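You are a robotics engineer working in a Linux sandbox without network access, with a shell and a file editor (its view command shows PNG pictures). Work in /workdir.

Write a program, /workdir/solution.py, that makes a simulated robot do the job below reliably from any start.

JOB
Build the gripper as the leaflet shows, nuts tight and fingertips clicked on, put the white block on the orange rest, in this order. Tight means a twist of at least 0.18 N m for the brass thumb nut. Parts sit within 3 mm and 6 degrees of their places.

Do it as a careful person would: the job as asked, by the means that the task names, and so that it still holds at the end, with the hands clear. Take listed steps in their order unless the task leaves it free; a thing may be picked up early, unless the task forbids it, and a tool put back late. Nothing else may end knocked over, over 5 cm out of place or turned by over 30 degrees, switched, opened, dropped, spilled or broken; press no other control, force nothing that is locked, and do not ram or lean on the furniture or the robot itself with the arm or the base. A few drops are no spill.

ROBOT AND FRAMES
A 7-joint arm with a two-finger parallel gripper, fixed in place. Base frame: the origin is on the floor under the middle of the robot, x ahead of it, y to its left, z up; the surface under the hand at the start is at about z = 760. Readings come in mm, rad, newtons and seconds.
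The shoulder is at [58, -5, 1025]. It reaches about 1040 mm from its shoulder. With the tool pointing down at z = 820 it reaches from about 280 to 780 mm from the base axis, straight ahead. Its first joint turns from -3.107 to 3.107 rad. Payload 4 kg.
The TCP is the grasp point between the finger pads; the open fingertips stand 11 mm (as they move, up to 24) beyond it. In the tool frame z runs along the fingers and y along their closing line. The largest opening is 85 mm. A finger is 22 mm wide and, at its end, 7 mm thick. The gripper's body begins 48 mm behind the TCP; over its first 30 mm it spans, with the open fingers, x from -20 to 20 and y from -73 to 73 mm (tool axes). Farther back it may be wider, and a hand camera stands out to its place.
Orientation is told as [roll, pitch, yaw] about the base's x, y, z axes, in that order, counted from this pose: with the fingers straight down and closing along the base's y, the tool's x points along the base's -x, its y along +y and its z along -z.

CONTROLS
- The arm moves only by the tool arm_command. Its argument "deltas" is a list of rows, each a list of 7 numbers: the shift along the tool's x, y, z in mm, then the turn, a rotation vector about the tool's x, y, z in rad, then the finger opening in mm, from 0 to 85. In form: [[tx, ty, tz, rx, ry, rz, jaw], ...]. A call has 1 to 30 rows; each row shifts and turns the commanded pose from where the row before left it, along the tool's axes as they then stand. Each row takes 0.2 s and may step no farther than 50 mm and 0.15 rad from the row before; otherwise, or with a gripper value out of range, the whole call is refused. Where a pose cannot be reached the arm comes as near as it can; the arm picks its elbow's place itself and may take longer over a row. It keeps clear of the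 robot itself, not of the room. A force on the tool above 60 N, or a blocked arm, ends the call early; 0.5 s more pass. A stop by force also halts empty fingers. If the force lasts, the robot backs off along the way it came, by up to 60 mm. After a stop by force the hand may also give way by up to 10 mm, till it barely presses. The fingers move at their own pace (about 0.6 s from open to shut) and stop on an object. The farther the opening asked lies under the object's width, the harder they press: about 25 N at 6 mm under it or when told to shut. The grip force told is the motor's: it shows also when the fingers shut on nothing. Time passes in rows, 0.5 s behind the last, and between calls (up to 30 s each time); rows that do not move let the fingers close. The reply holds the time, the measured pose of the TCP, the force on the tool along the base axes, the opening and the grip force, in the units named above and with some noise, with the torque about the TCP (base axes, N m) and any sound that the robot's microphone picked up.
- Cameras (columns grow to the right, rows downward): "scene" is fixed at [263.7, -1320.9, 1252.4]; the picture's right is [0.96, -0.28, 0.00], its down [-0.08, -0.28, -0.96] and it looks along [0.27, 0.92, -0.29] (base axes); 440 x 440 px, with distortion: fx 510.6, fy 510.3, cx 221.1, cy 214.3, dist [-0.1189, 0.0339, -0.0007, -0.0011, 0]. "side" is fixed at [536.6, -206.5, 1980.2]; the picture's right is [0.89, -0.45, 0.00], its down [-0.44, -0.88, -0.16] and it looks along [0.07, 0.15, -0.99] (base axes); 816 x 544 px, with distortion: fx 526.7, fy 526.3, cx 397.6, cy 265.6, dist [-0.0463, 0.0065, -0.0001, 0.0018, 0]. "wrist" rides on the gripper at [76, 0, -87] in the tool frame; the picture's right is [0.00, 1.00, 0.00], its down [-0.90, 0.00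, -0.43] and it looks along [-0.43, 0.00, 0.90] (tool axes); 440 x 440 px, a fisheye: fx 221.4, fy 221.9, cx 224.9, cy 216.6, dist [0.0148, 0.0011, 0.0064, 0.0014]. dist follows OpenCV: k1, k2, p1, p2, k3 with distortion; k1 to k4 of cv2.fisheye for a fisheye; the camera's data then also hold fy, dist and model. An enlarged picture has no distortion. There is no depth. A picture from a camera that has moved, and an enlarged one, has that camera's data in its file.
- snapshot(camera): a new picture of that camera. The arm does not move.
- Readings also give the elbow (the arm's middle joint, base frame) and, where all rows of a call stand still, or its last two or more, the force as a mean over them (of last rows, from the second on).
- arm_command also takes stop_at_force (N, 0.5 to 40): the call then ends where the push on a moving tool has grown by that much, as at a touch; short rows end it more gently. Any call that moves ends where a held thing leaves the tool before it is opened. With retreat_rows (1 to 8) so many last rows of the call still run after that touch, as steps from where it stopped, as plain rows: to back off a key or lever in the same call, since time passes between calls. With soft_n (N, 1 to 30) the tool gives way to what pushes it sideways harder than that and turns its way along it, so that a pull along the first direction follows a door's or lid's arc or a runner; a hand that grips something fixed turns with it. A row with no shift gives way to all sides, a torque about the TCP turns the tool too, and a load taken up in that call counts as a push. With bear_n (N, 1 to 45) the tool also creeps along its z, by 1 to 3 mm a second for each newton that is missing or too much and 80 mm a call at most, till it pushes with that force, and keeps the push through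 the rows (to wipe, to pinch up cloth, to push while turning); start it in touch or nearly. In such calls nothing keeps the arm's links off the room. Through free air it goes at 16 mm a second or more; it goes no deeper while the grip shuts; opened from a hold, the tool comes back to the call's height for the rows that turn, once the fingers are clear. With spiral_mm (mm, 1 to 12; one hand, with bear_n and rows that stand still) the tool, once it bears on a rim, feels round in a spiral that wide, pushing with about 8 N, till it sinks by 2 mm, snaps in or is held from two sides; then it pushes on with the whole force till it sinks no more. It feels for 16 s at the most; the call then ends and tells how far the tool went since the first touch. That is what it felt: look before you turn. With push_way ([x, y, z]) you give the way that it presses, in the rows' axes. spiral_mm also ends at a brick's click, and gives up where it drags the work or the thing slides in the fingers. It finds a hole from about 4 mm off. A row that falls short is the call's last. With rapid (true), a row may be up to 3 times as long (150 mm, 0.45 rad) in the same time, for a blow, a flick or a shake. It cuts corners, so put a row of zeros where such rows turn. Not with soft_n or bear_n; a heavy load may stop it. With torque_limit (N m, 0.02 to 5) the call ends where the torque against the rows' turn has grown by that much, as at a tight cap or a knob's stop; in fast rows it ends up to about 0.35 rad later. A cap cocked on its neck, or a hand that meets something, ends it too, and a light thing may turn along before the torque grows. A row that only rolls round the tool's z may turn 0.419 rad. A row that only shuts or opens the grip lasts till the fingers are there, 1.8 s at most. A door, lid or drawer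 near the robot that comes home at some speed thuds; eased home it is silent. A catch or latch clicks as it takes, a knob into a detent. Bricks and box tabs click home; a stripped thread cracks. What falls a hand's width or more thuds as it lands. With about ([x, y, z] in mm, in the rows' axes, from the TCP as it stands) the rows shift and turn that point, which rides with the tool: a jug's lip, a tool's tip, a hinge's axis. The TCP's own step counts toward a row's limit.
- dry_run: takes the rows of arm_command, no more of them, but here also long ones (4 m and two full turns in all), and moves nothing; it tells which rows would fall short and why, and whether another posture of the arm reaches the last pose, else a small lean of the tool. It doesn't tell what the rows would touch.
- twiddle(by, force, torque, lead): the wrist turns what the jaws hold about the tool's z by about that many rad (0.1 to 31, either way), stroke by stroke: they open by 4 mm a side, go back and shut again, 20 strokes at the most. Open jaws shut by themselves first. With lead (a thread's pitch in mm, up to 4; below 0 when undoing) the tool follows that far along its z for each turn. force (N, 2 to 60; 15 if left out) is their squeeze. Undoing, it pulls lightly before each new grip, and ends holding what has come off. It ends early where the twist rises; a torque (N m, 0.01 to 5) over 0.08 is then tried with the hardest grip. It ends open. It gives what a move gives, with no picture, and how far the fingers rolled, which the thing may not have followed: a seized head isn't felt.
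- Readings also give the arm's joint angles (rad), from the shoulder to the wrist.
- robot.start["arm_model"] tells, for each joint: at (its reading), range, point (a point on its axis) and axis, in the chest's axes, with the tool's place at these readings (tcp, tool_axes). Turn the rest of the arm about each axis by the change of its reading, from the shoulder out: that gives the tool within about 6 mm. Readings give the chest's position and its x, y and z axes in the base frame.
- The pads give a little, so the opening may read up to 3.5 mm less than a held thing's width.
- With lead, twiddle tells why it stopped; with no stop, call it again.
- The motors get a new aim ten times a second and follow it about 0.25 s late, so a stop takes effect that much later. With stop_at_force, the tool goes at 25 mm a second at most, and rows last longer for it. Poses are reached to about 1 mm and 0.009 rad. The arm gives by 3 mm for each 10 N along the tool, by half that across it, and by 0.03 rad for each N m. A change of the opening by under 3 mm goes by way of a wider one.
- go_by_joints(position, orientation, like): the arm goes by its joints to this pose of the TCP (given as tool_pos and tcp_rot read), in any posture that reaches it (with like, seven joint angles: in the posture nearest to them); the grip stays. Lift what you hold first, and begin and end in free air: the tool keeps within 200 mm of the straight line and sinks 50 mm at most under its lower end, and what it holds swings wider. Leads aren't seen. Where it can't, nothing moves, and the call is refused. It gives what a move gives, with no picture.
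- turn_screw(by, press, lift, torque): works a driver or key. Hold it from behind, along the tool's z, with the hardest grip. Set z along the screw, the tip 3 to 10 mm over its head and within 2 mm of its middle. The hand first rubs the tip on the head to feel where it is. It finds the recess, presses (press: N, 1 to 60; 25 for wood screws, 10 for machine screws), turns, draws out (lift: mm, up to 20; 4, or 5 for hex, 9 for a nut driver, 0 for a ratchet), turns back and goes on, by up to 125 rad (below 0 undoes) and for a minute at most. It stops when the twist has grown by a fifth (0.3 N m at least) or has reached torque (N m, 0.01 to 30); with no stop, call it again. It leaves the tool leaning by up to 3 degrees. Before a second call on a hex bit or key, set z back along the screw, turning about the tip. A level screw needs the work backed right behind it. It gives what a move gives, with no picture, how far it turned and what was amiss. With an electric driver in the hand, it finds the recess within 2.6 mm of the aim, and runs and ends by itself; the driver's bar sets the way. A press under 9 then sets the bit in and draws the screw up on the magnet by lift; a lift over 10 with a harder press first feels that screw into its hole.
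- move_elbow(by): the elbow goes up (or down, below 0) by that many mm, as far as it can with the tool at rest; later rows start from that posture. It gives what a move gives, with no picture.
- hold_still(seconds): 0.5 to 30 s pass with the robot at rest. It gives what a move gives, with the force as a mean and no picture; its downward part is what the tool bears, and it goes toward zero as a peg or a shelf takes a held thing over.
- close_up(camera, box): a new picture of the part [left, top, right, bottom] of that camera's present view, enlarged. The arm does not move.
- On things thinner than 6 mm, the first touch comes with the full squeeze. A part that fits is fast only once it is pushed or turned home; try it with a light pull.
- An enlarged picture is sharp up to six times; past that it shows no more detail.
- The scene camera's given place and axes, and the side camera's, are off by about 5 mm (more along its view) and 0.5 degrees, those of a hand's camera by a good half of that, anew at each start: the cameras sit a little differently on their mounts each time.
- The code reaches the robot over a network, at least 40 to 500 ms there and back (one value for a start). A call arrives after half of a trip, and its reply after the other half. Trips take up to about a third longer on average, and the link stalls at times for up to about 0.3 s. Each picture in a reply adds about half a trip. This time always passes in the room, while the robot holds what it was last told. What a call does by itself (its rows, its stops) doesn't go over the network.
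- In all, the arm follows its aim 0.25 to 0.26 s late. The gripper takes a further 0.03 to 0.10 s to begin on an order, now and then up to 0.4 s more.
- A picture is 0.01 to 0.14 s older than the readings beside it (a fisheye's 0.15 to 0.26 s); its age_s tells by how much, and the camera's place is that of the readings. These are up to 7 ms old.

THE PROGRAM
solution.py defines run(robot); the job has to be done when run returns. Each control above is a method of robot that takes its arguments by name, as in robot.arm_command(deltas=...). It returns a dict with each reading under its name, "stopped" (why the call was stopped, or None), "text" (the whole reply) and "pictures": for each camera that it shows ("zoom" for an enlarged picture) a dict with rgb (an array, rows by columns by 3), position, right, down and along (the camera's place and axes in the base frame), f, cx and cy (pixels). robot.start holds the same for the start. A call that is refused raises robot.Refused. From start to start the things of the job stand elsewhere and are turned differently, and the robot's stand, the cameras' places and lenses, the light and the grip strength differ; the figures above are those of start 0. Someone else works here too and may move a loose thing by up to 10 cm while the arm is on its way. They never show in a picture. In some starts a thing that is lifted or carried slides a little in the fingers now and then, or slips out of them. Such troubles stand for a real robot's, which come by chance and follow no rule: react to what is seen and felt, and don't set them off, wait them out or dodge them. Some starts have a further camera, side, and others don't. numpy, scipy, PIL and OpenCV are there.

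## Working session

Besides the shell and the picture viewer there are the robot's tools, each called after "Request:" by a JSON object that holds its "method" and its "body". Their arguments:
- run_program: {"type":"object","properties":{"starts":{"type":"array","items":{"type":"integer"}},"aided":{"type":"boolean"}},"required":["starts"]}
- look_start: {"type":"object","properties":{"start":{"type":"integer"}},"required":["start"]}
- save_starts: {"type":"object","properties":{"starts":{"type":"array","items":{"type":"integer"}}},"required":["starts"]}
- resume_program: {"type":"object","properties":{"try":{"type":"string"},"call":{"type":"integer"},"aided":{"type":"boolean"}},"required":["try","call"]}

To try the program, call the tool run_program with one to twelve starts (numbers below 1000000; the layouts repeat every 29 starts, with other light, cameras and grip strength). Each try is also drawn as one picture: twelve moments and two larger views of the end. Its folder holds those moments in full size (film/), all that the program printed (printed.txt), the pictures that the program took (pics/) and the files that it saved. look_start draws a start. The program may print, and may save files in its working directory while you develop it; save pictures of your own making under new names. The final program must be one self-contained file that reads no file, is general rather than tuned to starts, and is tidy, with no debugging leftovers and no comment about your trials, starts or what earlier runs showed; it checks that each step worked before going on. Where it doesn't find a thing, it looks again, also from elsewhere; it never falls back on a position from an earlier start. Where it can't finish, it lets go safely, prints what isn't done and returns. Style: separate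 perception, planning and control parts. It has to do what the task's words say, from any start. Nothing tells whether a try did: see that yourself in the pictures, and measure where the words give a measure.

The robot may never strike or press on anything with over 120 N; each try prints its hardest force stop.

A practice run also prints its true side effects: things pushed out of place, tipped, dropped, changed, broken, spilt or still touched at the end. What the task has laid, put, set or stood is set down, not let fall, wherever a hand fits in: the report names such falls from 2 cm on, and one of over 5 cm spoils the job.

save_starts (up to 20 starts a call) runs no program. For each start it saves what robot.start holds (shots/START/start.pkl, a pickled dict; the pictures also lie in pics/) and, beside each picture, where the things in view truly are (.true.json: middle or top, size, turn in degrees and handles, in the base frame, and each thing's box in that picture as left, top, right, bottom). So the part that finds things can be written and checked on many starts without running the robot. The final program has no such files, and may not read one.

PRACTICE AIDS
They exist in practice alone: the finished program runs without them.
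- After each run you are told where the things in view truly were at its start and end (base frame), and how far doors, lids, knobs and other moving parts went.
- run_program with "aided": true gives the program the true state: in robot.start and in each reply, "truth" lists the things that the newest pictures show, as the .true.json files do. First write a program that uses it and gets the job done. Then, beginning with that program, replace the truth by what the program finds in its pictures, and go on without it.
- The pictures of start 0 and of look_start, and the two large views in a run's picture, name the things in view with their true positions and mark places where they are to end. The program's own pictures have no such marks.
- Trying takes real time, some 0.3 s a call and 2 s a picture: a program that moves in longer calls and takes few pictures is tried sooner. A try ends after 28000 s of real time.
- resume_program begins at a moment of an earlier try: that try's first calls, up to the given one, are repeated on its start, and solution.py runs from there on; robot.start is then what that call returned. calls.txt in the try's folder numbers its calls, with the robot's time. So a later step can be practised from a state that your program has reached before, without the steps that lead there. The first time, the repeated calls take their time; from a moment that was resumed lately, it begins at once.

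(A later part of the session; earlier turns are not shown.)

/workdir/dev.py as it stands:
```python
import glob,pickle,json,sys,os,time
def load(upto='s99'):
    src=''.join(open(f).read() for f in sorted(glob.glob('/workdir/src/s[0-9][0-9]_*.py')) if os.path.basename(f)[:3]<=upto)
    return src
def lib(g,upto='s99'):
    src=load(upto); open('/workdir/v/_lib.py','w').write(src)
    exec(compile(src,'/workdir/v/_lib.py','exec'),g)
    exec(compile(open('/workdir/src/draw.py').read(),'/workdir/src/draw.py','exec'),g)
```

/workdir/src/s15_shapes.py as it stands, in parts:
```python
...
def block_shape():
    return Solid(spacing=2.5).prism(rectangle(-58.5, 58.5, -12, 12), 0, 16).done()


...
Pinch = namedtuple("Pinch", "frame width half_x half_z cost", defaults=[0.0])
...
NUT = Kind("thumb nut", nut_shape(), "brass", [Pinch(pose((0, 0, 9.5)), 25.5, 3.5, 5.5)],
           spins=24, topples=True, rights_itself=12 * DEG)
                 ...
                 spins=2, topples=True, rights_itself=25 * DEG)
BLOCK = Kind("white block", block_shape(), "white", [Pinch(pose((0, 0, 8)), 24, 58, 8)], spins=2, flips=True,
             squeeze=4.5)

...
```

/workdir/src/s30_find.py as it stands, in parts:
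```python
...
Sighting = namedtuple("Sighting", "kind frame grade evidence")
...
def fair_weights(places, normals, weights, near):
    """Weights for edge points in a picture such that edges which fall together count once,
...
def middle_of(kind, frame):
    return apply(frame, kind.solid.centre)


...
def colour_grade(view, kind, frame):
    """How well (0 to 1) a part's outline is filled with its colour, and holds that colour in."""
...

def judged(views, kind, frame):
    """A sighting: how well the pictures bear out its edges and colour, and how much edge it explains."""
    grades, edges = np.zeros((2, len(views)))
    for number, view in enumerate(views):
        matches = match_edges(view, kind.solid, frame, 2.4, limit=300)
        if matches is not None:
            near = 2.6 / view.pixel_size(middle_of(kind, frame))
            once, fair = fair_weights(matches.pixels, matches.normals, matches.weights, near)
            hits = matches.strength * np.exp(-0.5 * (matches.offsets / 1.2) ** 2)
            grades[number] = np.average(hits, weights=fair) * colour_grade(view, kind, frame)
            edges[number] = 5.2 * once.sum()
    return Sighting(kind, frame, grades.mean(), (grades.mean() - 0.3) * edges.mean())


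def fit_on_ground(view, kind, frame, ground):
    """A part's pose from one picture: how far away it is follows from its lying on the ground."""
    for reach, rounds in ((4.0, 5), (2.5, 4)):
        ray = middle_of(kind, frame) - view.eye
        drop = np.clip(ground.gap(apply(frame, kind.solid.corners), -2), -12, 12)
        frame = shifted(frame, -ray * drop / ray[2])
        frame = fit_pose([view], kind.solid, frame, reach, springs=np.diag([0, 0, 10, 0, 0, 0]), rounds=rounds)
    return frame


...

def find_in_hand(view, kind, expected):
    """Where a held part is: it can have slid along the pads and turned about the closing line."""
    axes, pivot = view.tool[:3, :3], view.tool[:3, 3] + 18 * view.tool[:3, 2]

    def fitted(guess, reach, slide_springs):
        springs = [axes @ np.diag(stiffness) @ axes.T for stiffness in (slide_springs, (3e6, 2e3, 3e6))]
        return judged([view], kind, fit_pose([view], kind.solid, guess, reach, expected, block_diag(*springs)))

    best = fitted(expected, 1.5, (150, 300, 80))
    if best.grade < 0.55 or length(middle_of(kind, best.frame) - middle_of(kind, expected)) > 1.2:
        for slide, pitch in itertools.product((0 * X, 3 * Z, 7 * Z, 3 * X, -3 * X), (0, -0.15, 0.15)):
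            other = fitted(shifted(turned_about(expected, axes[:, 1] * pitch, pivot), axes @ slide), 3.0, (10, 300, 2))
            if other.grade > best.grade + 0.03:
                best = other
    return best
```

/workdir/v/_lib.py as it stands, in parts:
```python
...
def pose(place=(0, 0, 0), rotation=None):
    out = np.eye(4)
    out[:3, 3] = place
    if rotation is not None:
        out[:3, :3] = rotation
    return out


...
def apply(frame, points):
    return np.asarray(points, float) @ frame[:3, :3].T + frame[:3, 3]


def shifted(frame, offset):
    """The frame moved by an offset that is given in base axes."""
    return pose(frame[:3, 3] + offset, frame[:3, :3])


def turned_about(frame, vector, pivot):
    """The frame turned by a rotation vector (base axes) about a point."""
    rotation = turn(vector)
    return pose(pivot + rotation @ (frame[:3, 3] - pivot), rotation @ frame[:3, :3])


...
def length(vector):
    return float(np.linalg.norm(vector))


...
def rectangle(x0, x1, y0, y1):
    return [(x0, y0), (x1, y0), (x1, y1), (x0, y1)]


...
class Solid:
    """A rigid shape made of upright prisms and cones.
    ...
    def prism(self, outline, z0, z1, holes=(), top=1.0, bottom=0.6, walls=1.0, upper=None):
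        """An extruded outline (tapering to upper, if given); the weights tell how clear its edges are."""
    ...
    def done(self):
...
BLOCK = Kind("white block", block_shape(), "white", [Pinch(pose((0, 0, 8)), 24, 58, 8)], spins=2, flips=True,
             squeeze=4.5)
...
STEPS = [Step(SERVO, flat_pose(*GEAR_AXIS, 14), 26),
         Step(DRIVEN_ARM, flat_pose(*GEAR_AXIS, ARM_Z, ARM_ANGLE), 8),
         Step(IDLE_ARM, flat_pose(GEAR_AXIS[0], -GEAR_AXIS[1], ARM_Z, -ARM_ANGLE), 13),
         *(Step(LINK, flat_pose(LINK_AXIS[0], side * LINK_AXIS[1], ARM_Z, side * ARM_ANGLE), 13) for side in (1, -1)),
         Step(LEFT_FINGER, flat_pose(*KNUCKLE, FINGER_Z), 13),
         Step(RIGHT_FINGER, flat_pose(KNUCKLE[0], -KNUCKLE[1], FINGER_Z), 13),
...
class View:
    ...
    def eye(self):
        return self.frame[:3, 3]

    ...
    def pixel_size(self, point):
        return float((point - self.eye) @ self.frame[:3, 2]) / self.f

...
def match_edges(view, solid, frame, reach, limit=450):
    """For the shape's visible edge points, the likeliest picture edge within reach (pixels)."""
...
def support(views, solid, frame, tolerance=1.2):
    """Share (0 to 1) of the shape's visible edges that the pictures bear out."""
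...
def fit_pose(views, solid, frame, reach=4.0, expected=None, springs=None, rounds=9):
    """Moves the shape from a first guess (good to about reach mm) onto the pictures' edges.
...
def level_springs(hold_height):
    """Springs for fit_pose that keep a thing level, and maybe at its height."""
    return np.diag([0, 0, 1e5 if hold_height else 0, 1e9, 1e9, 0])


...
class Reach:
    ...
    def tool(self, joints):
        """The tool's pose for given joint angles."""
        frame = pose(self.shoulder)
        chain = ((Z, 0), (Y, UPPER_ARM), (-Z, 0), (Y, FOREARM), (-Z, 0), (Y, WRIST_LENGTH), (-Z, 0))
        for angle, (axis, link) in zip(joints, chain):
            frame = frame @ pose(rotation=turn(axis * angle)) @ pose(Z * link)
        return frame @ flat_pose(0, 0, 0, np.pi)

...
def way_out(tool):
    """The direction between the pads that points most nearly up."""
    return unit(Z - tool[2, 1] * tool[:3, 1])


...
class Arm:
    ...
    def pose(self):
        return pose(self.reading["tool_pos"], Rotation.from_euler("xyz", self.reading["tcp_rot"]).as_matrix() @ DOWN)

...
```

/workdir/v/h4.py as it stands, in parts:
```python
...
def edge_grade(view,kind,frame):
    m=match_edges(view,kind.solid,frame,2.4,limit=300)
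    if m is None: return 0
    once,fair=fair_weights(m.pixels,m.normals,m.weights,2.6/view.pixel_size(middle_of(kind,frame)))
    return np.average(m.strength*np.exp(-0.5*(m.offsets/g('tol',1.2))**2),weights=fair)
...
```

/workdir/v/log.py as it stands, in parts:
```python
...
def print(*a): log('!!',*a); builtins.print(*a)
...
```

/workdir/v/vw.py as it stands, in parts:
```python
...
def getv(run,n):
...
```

```bash
cd /workdir && python - <<'E'
import re,glob,numpy as np,collections
np.set_printoptions(precision=1,suppress=True)
D=collections.defaultdict(list)
for f in sorted(glob.glob('/workdir/runs/02[12]*/log.txt')):
    step='';last=None
    for l in list(open(f))+['STEP 99 x']:
        if l.startswith('STEP'):
            if last: D[step].append(last)
            step=l.split()[1]+l.split()[2]; last=None
        m=re.match(r'  inspect v(\d+) g(\S+) d\[(.*?)\] r\[(.*?)\] err\[(.*?)\]',l)
        if m: last=(float(m.group(2)),)+tuple(np.array(m.group(i).split(),float) for i in (3,4,5))
for k,v in D.items(): print('%-12s'%k,'g',' '.join('%.2f'%x[0] for x in v),'| d',' '.join('%.1f'%np.linalg.norm(x[1]) for x in v),'| e',' '.join('%.1f'%np.linalg.norm(x[3][:2]) for x in v))
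E
cat src/s10_solid.py | sed -n 60,162p; grep -n "def level_springs" -A6 src/*.py
```

```text
0servo       g 0.20 0.21 0.25 0.20 0.20 0.19 0.19 0.21 0.36 | d 0.5 0.9 0.6 0.2 0.6 0.4 1.1 0.5 0.7 | e 0.6 0.7 0.4 0.3 0.8 0.9 0.6 0.5 0.6
1seven       g 0.79 0.73 0.75 0.78 0.73 0.77 0.73 0.83 | d 0.4 0.8 0.2 0.4 0.7 0.9 0.8 1.2 | e 0.9 0.9 0.9 0.5 0.6 0.9 1.1 0.4
2six         g 0.79 0.77 0.77 0.77 0.75 0.78 0.75 0.80 | d 0.1 0.4 0.6 0.6 0.6 0.7 0.7 0.3 | e 0.4 0.2 0.4 0.6 1.0 0.8 0.5 0.7
3link        g 0.80 0.78 0.76 0.81 0.77 0.78 0.70 0.82 | d 0.4 0.6 0.5 0.3 0.7 0.5 0.4 0.5 | e 1.0 1.1 0.0 0.3 0.5 0.2 0.2 0.5
4link        g 0.68 0.65 0.69 0.74 0.79 0.59 0.65 0.51 | d 0.4 0.4 0.4 0.4 0.1 0.6 0.3 0.4 | e 0.5 0.4 0.7 0.2 0.8 0.4 0.4 0.8
5left        g 0.50 0.52 0.58 0.44 0.46 0.56 0.65 0.34 | d 1.1 0.4 1.2 0.9 1.0 1.1 1.4 1.2 | e 0.7 0.4 1.1 0.2 1.0 0.4 1.6 1.1
6right       g 0.65 0.71 0.52 0.75 0.63 0.72 0.59 0.76 | d 1.0 1.1 0.4 1.0 0.9 1.1 1.1 0.8 | e 0.7 1.1 0.7 0.5 0.6 1.1 1.6 0.4
7spacer      g 0.76 0.77 0.70 0.75 0.73 0.74 0.76 0.76 | d 0.4 0.7 0.8 0.4 0.7 0.6 0.5 0.7 | e 1.5 0.6 0.6 0.3 0.7 0.4 0.4 0.2
8spacer      g 0.68 0.71 0.66 0.63 0.69 0.65 0.70 0.75 | d 0.4 0.4 0.5 0.1 0.3 0.2 0.5 0.4 | e 0.6 0.9 1.7 1.0 0.6 0.4 1.1 0.8
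9cover       g 0.79 0.73 0.79 0.77 0.74 0.84 0.75 0.80 | d 0.9 1.1 0.7 0.8 0.3 1.1 0.5 0.8 | e 1.0 0.3 0.4 0.0 1.2 1.1 0.5 0.5
10thumb      g 0.22 0.21 0.49 0.19 0.19 0.21 0.19 0.23 | d 1.1 0.9 2.6 0.3 1.1 1.1 1.2 1.7 | e 0.6 1.2 0.8 0.8 0.7 0.4 0.4 0.2
11thumb      g 0.14 0.15 0.46 0.39 0.12 0.48 0.41 0.13 | d 1.6 1.2 2.9 2.7 1.2 2.8 3.2 0.5 | e 0.6 0.9 0.8 1.1 0.6 0.4 0.3 0.8
12fingertip  g 0.70 0.61 0.69 0.70 0.62 0.74 0.64 0.69 | d 1.7 1.1 1.3 1.6 0.5 0.5 0.6 1.2 | e 1.0 1.0 0.7 0.8 1.0 0.6 0.8 0.8
13fingertip  g 0.67 0.70 0.77 0.60 0.69 0.63 0.68 0.65 | d 0.9 1.5 0.6 0.2 1.2 0.1 2.5 1.4 | e 2.2 0.9 0.2 0.8 0.6 0.4 1.7 0.5
14white      g 0.55 0.37 0.41 0.51 0.55 0.53 0.58 | d 0.4 0.6 0.7 0.5 0.8 2.7 0.9 | e 0.8 2.5 2.9 0.4 0.9 1.7 0.7
        The outline runs anticlockwise round the material.
        """
        places, directions = spread_along(outline, self.spacing)
        points, tangents = at_height(places, z), at_height(directions, 0)
        outward = np.cross(tangents, Z)
        self._add(points, tangents, Z * facing if facing else outward, outward, True, weight)
        return self

    def prism(self, outline, z0, z1, holes=(), top=1.0, bottom=0.6, walls=1.0, upper=None):
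        """An extruded outline (tapering to upper, if given); the weights tell how clear its edges are."""
        low, high = at_height(outline, z0), at_height(upper or outline, z1)
        for ring, z, facing, weight in ((high, z1, 1, top), (low, z0, -1, bottom)):
            if weight:
                self.rim(ring[:, :2], z, facing, weight)
                for hole in holes:
                    self.rim(hole[::-1], z, facing, weight)
        after = unit(np.cross(np.roll(low, -1, 0) - low, high - low))
        before = np.roll(after, 1, 0)
        crease = np.sum(after * before, axis=1) < np.cos(28 * DEG)
        convex = np.cross(before, after)[:, 2] > 0
        count = max(1, int((z1 - z0) / self.spacing))
        for share in (np.arange(count) + 0.5) / count if walls else ():
            for is_crease in (True, False):
                keep = convex & (crease == is_crease)
                if keep.any():
                    self._add((low + share * (high - low))[keep], unit(high - low)[keep],
                              before[keep], after[keep], is_crease, walls)
        self.pieces.append(((low[:, :2] + high[:, :2]) / 2, z0, z1))
        return self

    def pin(self, x, y, radius, z0, z1, taper=0.0, tip_radius=None, foot=0.0):
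        """An upright round pin, whose last part may taper."""
        shank = circle(x, y, radius)
        self.prism(shank, z0, z1 - taper, top=0.0 if taper else 1.0, bottom=foot)
        if taper:
            self.prism(shank, z1 - taper, z1, bottom=0, upper=circle(x, y, tip_radius))
        return self

    def done(self):
        rows = np.vstack(self._rows)
        self.points, self.tangents, self.normals_a, self.normals_b = np.split(rows[:, :12], 4, axis=1)
        self.crease, self.weights = rows[:, 12] > 0, rows[:, 13]
        self.corners = np.vstack([at_height(outline, z) for outline, z0, z1 in self.pieces for z in (z0, z1)])
        self.low, self.high = self.corners.min(0), self.corners.max(0)
        self.centre = (self.low + self.high) / 2
        self.radius = float(np.linalg.norm(self.corners - self.centre, axis=1).max())
        return self

    def _inside(self, outline):
        """The columns of the voxel grid that stand well inside an outline."""
        mask = np.zeros(np.ceil((self.high - self.low)[:2] / self.voxel).astype(int) + 3, np.uint8)
        cells = (outline - self.low[:2]) / self.voxel + 1
        cv2.fillPoly(mask, [np.round(cells[:, ::-1] * 16).astype(np.int32)], 1, shift=4)
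        return cv2.erode(mask, np.ones((3, 3), np.uint8)) > 0

    @cached_property
    def grid(self):
        """Voxels that lie well inside the shape, with an empty border."""
        grid = np.zeros(np.ceil((self.high - self.low) / self.voxel).astype(int) + 3, bool)
        for outline, z0, z1 in self.pieces:
            first, last = (np.array([z0, z1]) - self.low[2]) / self.voxel + 1
            grid[self._inside(outline), int(np.ceil(first + 0.5)):int(np.floor(last + 0.5))] = True
        return grid

    @cached_property
    def skin(self):
        """Points all over the shape's surface."""
        patches, every = [], int(round(3 / self.voxel))
        for outline, z0, z1 in self.pieces:
            ring = np.vstack([spread_along(outline, self.spacing)[0], outline[:8]])
            patches += [at_height(ring, z) for z in np.linspace(z0, z1, int((z1 - z0) / 4) + 2)]
            face = (np.argwhere(self._inside(outline)[::every, ::every]) * every - 1) * self.voxel + self.low[:2]
            patches += [at_height(face, z0), at_height(face, z1)]
        return np.vstack(patches)

    def contains(self, points):
        cells = np.clip(np.rint((points - self.low) / self.voxel + 1), 0, np.array(self.grid.shape) - 1).astype(int)
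        return self.grid[cells[..., 0], cells[..., 1], cells[..., 2]]

    def hides(self, points, eye):
        """Which of the points (in the shape's frame) the shape hides from the eye."""
        rays = unit(eye - points) + 1e-9
        to_low, to_high = (self.low - points) / rays, (self.high - points) / rays
        enter = np.maximum(np.minimum(to_low, to_high).max(1), 2 * self.voxel)
        leave = np.minimum(np.maximum(to_low, to_high).min(1), np.linalg.norm(eye - points, axis=1))
        hidden = leave > enter
        if hidden.any():
            span = (leave - enter)[hidden]
            steps = enter[hidden, None] + span[:, None] * np.linspace(0, 1, int(min(60, span.max() / 1.2)) + 2)
            hidden[hidden] = self.contains(points[hidden, None] + steps[..., None] * rays[hidden, None]).any(1)
        return hidden

    def edges_seen_from(self, eye):
        """Indices of the edge points that show from the eye, and which of them are outline."""
        rays = unit(eye - self.points)
        front_a = np.sum(self.normals_a * rays, axis=1) > 0
        front_b = np.sum(self.normals_b * rays, axis=1) > 0
        outline = front_a != front_b
        across = np.abs(np.sum(self.tangents * rays, axis=1)) < 0.96
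        index = np.flatnonzero((outline | (front_a & front_b & self.crease)) & across)
        index = index[~self.hides(self.points[index], eye)]
        return index, outline[index]

src/s25_bench.py:74:def level_springs(hold_height):
src/s25_bench.py-75-    """Springs for fit_pose that keep a thing level, and maybe at its height."""
src/s25_bench.py-76-    return np.diag([0, 0, 1e5 if hold_height else 0, 1e9, 1e9, 0])
src/s25_bench.py-77-
src/s25_bench.py-78-
src/s25_bench.py-79-def fit_jig_roughly(views, rest):
src/s25_bench.py-80-    """The jig's pose and its support, from where the orange rest seems to be."""
```

```bash
cd /workdir && for s in 2 3 8; do grep -A14 "STEP 14" runs/022_start$s/log.txt | cut -c1-170; done; K=1 N=3 ./py v/vw.py 022_start2 118 022_start3:114 022_start8:117 022_start2:115 022_start3:111 022_start3:113
```

```text
STEP 14 white block call 530 clock 958 real 1705 cpu 114
  to_seat 0.1(g0.1 s0.0 e0.0) w24 o35/31 lean 0/0 1s
  confirm v115 d[ 0.4 -0.6  0. ] r[-0. -0.  0.] err[ 1.3 -0.3  2.4] tiltNone
  took w20.9 g8
  hand v116 g0.57 d [-0. -0.  0.] r [-0.   1.5 -0. ] err[ 0.  -0.3  2.2] tiltNone aim d[-0.6  0.1  0.1] r[-0.   0.2 -0.1]
  steer [ 0.8  0.4 -0.8]
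   #545 arm_com {'stop_at_force': 5} z860.6 F [-0.9  1.   1.3] Tz -0.01 w20.9 g8 stopped in row 16: FORCE 
    F [-0.3  0.2  1.7] z860.6
    F [ 0.2  1.   4.3] z860.3
    F [-0.3 -0.1  6.5] z859.9
    F [-0.2 -0.5  6.7] z859.9
  slide False [ 1.3 -0.7  1.2] F [-0.5  0.4  6.5]
  hand v117 g0.53 d [-0. -0. -0.] r [-0.   0.2 -0. ] err[ 0.2 -0.5  2.2] tiltNone aim d[-0.7  0.4 -0.9] r[-0.   0.2 -0. ]
  steer [-0.7 -0.2 -0.1]
   #564 arm_com {'stop_at_force': 5} z860.4 F [-0.4  0.9  1.3] Tz 0.00 w20.9 g8 stopped in row 17: FORCE 
STEP 14 white block call 494 clock 1062 real 1807 cpu 112
  to_seat 0.1(g0.1 s0.0 e0.0) w24 o35/31 lean 0/0 1s
  confirm v111 d[ 0.9 -0.3  0. ] r[ 0.  -0.   0.1] err[ 1.4 -0.3  1.9] tiltNone
  took w22.0 g6
  hand v112 g0.19 d [ 0.5  0.   1. ] r [ 0.  -3.5  0. ] err[ 0.8 -2.3  1.2] tiltNone aim d[ 0.  -0.7  0.1] r[ 0.1  0.  -0.1]
  steer [ 0.6 -0.3  0.7]
  slide True [ 0.3  0.4  0.1] F [ 0.4 -0.5  3.7]
  hand v113 g0.33 d [-0.4 -0.  -0.5] r [-0.   4.1  0. ] err[ 0.2 -1.9  0.6] tiltNone aim d[-0.9 -0.8 -1.9] r[ 0.1  0.  -0.1]
  misfit 5.0
  hand v114 g0.26 d [ 0.5  0.   1.3] r [ 0.  -3.2  0. ] err[ 0.3 -2.7  0. ] tiltNone aim d[-0.6 -0.3 -0.1] r[-0.  -0.  -0.2]
  steer [ 0.4 -0.  -0.1]
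  slide True [ 0.7 -0.  -0.7] F [-0.1  0.4  2.7]
  hand v115 g0.36 d [ 0.1  0.   0.7] r [ 0. -0.  0.] err[ 0.6 -2.8 -1. ] tiltNone aim d[-0.5 -1.  -0.6] r[ 0.2 -0.  -0. ]
  misfit 1.7
  inspect v116 g0.41 d[-0.1  0.7  0. ] r[ 0.   0.  -0.6] err[-0.9 -2.8  0.3] tiltNone
STEP 14 white block call 524 clock 960 real 1737 cpu 112
  to_seat 0.9(g0.3 s0.1 e0.5) w24 o35/31 lean 8/8 0s
  confirm v114 d[-0.2 -0.3  0. ] r[ 0. -0.  0.] err[-0.5 -0.7  2.8] tiltNone
  took w21.0 g7
  hand v115 g0.43 d [ 0.1  0.   1.6] r [-0.   1.1  0. ] err[ 0.5 -0.7  7.6] tiltNone aim d[-0.5 -0.1  0.2] r[-0.   0.1 -0. ]
  steer [-0.2  0.3 -0.2]
    F [-0.1 -0.3  3.9] z863.2
  slide True [-1.2  0.1  0.4] F [ 0.  -1.5  8.3]
  hand v116 g0.61 d [ 0.5 -0.  -0.9] r [-0.   1.1 -0. ] err[ 0.5 -0.6  2. ] tiltNone aim d[ 0.1 -0.1 -4.4] r[-0.   0.2  0.1]
  misfit 3.0
  inspect v117 g0.53 d[-0.9 -2.5 -0. ] r[ 0.   0.  -0.3] err[ 1.6 -0.6  0.4] tiltNone
END call 547 clock 1000 real 1956 cpu 114
```

View /workdir/v/a.png

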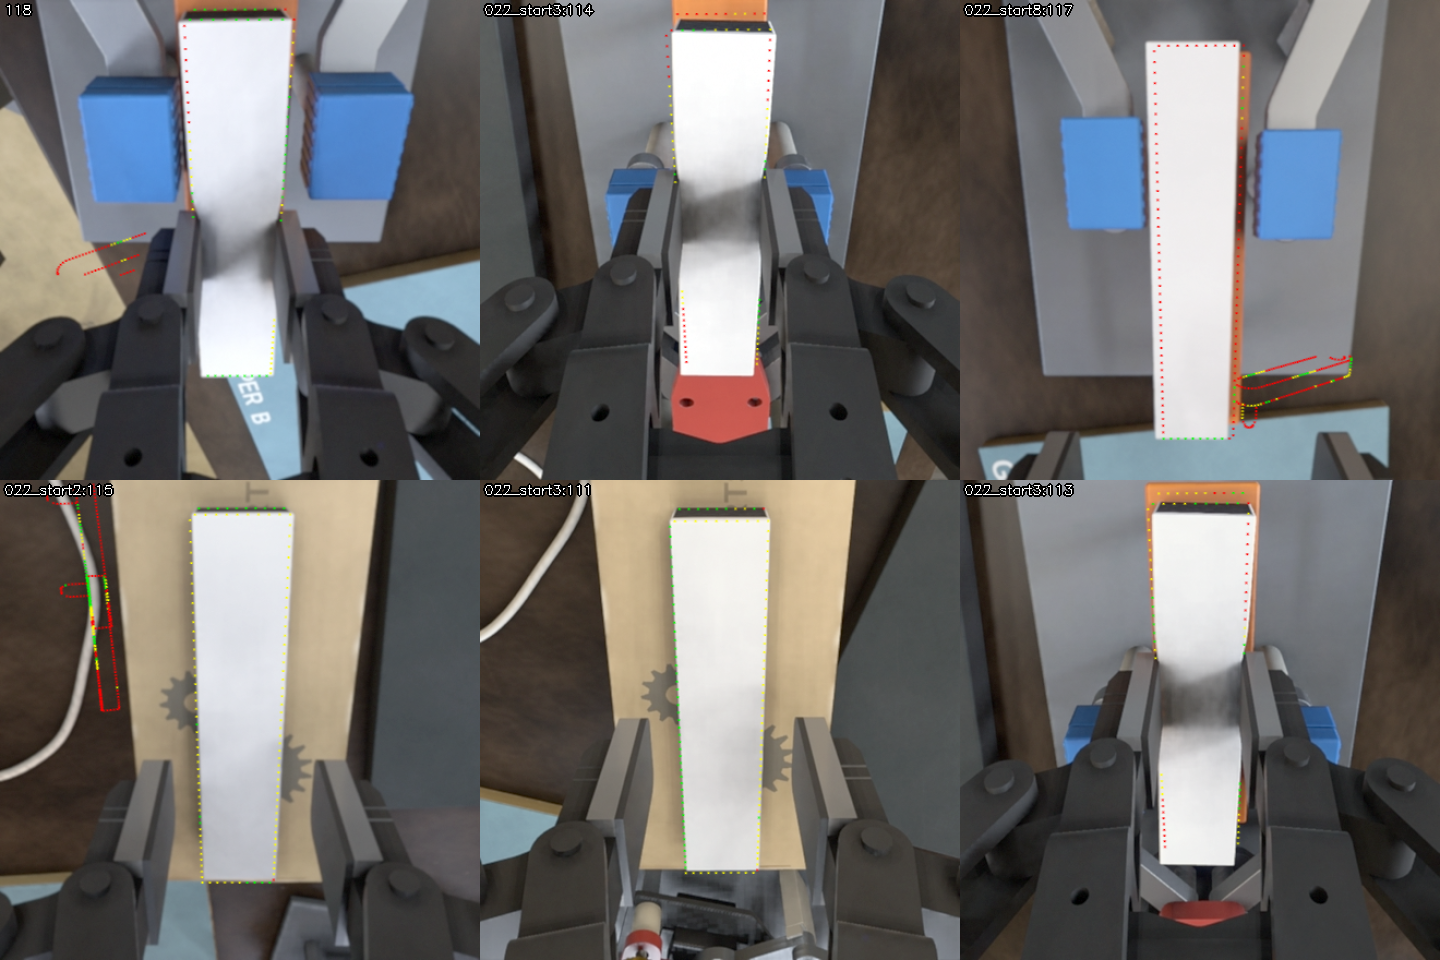

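```bash
cd /workdir && cat > v/b6.py <<'E'
from vw import *
import re
L=[]
for f in sorted(glob.glob('/workdir/runs/02[12]*/log.txt')):
    s=open(f).read()
    if 'STEP 14' not in s: continue
    s=s[s.index('STEP 14'):]; run=f.split('/')[-2]
    for what in('confirm','inspect'):
        m=re.findall(what+r' v(\d+)',s)
        if not m: continue
        v=getv(run,int(m[-1])); t=[t for t in v.truth if t['name']=='white block'][0]
        fr=[p.frame for p in v.B.examined if p.kind is BLOCK][0] if what=='confirm' else v.B.jig@STEPS[-1].seat
        fr=fr.copy(); fr[:3,3]=np.array(t['centre'])-8*Z; best=[]
        for l in(117,118,119,120,121):
            for w in (23.5,24,24.5,25,25.5):
                so=Solid(spacing=2.5).prism(rectangle(-l/2,l/2,-w/2,w/2),0,16).done()
                g=fit_pose([v],so,fr,2.5,springs=level_springs(True)); best.append((support([v],so,g,0.7),l,w,g[:3,3]-fr[:3,3]))
        print(run,what,t['size'],t['centre'][2],'%.2f'%max(best)[0],*max(best)[1:])
E
./py v/b6.py
```

```text
Traceback (most recent call last):
  File "/workdir/v/b6.py", line 18, in <module>
    print(run,what,t['size'],t['centre'][2],'%.2f'%max(best)[0],*max(best)[1:])
                   ~^^^^^^^^
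KeyError: 'size'
```

```bash
cd /workdir && sed -i "s/t\['size'\],t\['centre'\]\[2\]/t['centre'][2]/" v/b6.py && ./py v/b6.py; cat > v/b7.py <<'E'
from vw import *
v=getv('022_start8',117); print([t for t in v.truth if t['name']=='white block'])
E
./py v/b7.py
```

```text
022_start1 confirm 883.0 0.76 119 24.5 [-1.5 -0.1  0. ]
022_start1 inspect 836.0 0.86 118 25 [-0.3 -0.4  0. ]
022_start2 confirm 883.0 0.76 119 25 [ 0.1 -0.3 -0. ]
022_start2 inspect 836.0 0.84 118 25 [ 0.7 -0.4  0. ]
022_start3 confirm 883.0 0.83 118 24.5 [ 0.3 -0.7  0. ]
022_start3 inspect 836.0 0.87 118 25 [ 0.1 -0.2 -0. ]
022_start5 confirm 883.0 0.75 120 25 [-1.6  0.7 -0. ]
022_start5 inspect 836.0 0.89 118 25 [-0.4 -0.4  0. ]
022_start7 confirm 883.0 0.87 118 25 [ 0.2 -0.5 -0. ]
022_start7 inspect 836.0 0.88 118 25 [ 0.8 -0.5  0. ]
022_start8 confirm 883.0 0.81 118 25 [-0.3 -0.8  0. ]
022_start8 inspect 836.0 0.88 118 25 [-0.4  0.   0. ]
022_start9 confirm 883.0 0.88 118 24.5 [-0.3  1.   0. ]
022_start9 inspect 836.0 0.90 118 25 [ 1.   0.2 -0. ]
[{'name': 'white block', 'centre': [546.0, 0.0, 836.0], 'corners': [[564.0, 57.0, 836.0], [540.0, 60.0, 836.0], [527.0, -56.0, 836.0], [551.0, -59.0, 836.0]], 'top_z': 844.0}]
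```

```bash
cd /workdir && python - <<'E'
s=open('src/s15_shapes.py').read()
s=s.replace("rectangle(-58.5, 58.5, -12, 12), 0, 16","rectangle(-59, 59, -12.4, 12.4), 0, 16")
s=s.replace("[Pinch(pose((0, 0, 8)), 24, 58, 8)], spins=2, flips=True,\n             squeeze=4.5)","[Pinch(pose((0, 0, 8)), 24.5, 58, 8)], spins=2, flips=True,\n             squeeze=5.0)")
open('src/s15_shapes.py','w').write(s)
s=open('src/s30_find.py').read()
old=s[s.index("def judged("):s.index("def fit_on_ground")]
new='''def edge_grade(view, kind, frame):
    """How well (0 to 1) a picture bears out a part's edges, and how much edge there is to see."""
    matches = match_edges(view, kind.solid, frame, 2.4, limit=300)
    if matches is None:
        return 0.0, 0.0
    near = 2.6 / view.pixel_size(middle_of(kind, frame))
    once, fair = fair_weights(matches.pixels, matches.normals, matches.weights, near)
    hits = matches.strength * np.exp(-0.5 * (matches.offsets / 1.2) ** 2)
    return np.average(hits, weights=fair), 5.2 * once.sum()


def judged(views, kind, frame, by_colour=True):
    """A sighting: how well the pictures bear out its edges and colour, and how much edge it explains."""
    grades, edges = np.transpose([edge_grade(view, kind, frame) for view in views])
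    grade = np.mean(grades * [colour_grade(view, kind, frame) if by_colour else 1.0 for view in views])
    return Sighting(kind, frame, grade, (grade - 0.3) * edges.mean())


'''
s=s.replace(old,new)
old=s[s.index("def find_in_hand("):]
new='''def find_in_hand(view, kind, expected):
    """Where a held part is: about where it is expected, unless it has clearly sunk or pitched between the pads."""
    axes, pivot = view.tool[:3, :3], apply(view.tool, 18 * Z)
    at_pads = block_diag(axes.T, axes.T)
    at_pads[:3, 3:] = axes.T @ np.cross(pivot - middle_of(kind, expected), np.eye(3))

    def fitted(guess, sink_spring, pitch_spring):
        springs = at_pads.T @ np.diag([12, 40, sink_spring, 3e4, pitch_spring, 1.5e4]) @ at_pads
        return judged([view], kind, fit_pose([view], kind.solid, guess, 2.0, springs=springs), by_colour=False)

    kept = fitted(expected, 12, 1.5e4)
    slid = max((fitted(shifted(turned_about(expected, axes[:, 1] * pitch, pivot), -sink * way_out(view.tool)), 2, 1e3)
                for sink in (1, 3.5, 6, 8.5) for pitch in (0, -0.1, 0.1)), key=lambda sighting: sighting.grade)
    return slid if slid.grade > kept.grade + 0.07 else kept
'''
s=s.replace(old,new)
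open('src/s30_find.py','w').write(s)
E
cat > v/i1.py <<'E'
from vw import *
import re,collections
p=np.array([1.,2,3]); w=np.array([.3,-.2,.5]); print(np.cross(p,np.eye(3))@w,np.cross(w,p),np.cross(np.eye(3),p).T@w)
D=collections.defaultdict(list)
for f in sorted(glob.glob('/workdir/runs/02[12]*/log.txt')):
    last=None; run=f.split('/')[-2]
    for l in list(open(f))+['STEP 99 x']:
        if l.startswith('STEP'):
            if last and (l.split()[1]!='99' or k==14):
                v=getv(run,last); st=STEPS[k]; seat=v.B.jig@st.seat; K=st.kind
                if K is NUT: seat=shifted(seat,5.8*Z)
                fit=lambda s,K=K:judged([v],K,fit_pose([v],K.solid,s,2.5,springs=level_springs(True)),False)
                a=fit(seat); b=fit(shifted(seat,-3*Z))
                nx=STEPS[min(k+1,14)]; c=fit(v.B.jig@nx.seat,nx.kind)
                D[k].append((a.grade,length(middle_of(K,a.frame)-middle_of(K,seat)),b.grade,length(middle_of(K,b.frame)-middle_of(K,shifted(seat,-3*Z))),c.grade))
            k=int(l.split()[1]); last=None
        m=re.match(r'  inspect v(\d+)',l)
        if m: last=int(m.group(1))
for k,r in sorted(D.items()):
    r=np.array(r); print(k,STEPS[k].kind.name[-8:],'g %.2f-%.2f d max %.1f | 3 high: g %.2f-%.2f d min %.1f | next absent max %.2f'%(r[:,0].min(),r[:,0].max(),r[:,1].max(),r[:,2].min(),r[:,2].max(),r[:,3].min(),r[:,4].max()))
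E
./py v/i1.py
```

```text
[-1.6 -0.4  0.8] [-1.6 -0.4  0.8] [-1.6 -0.4  0.8]
0 servo g 0.51-0.56 d max 1.1 | 3 high: g 0.51-0.57 d min 0.4 | next absent max 0.13
1 en teeth g 0.73-0.83 d max 1.2 | 3 high: g 0.54-0.67 d min 1.5 | next absent max 0.17
2 ix teeth g 0.75-0.80 d max 0.7 | 3 high: g 0.55-0.67 d min 0.5 | next absent max 0.30
3 link g 0.70-0.82 d max 0.7 | 3 high: g 0.59-0.67 d min 0.2 | next absent max 0.29
4 link g 0.71-0.79 d max 0.6 | 3 high: g 0.60-0.71 d min 0.7 | next absent max 0.00
5 t finger g 0.64-0.76 d max 1.4 | 3 high: g 0.52-0.65 d min 0.9 | next absent max 0.48
6 t finger g 0.63-0.76 d max 1.1 | 3 high: g 0.46-0.59 d min 0.5 | next absent max 0.00
7 spacer g 0.73-0.77 d max 0.8 | 3 high: g 0.65-0.71 d min 0.9 | next absent max 0.00
8 spacer g 0.63-0.75 d max 0.5 | 3 high: g 0.58-0.68 d min 0.7 | next absent max 0.13
9 cover g 0.73-0.84 d max 1.1 | 3 high: g 0.24-0.44 d min 0.5 | next absent max 0.21
10 humb nut g 0.72-0.78 d max 1.1 | 3 high: g 0.63-0.69 d min 1.6 | next absent max 0.00
11 humb nut g 0.73-0.82 d max 0.7 | 3 high: g 0.58-0.71 d min 1.5 | next absent max 0.00
12 ingertip g 0.56-0.74 d max 2.3 | 3 high: g 0.30-0.72 d min 0.5 | next absent max 0.00
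13 ingertip g 0.63-0.77 d max 2.6 | 3 high: g 0.56-0.68 d min 0.5 | next absent max 0.46
14 te block g 0.63-0.94 d max 2.6 | 3 high: g 0.50-0.70 d min 0.2 | next absent max 0.94
```

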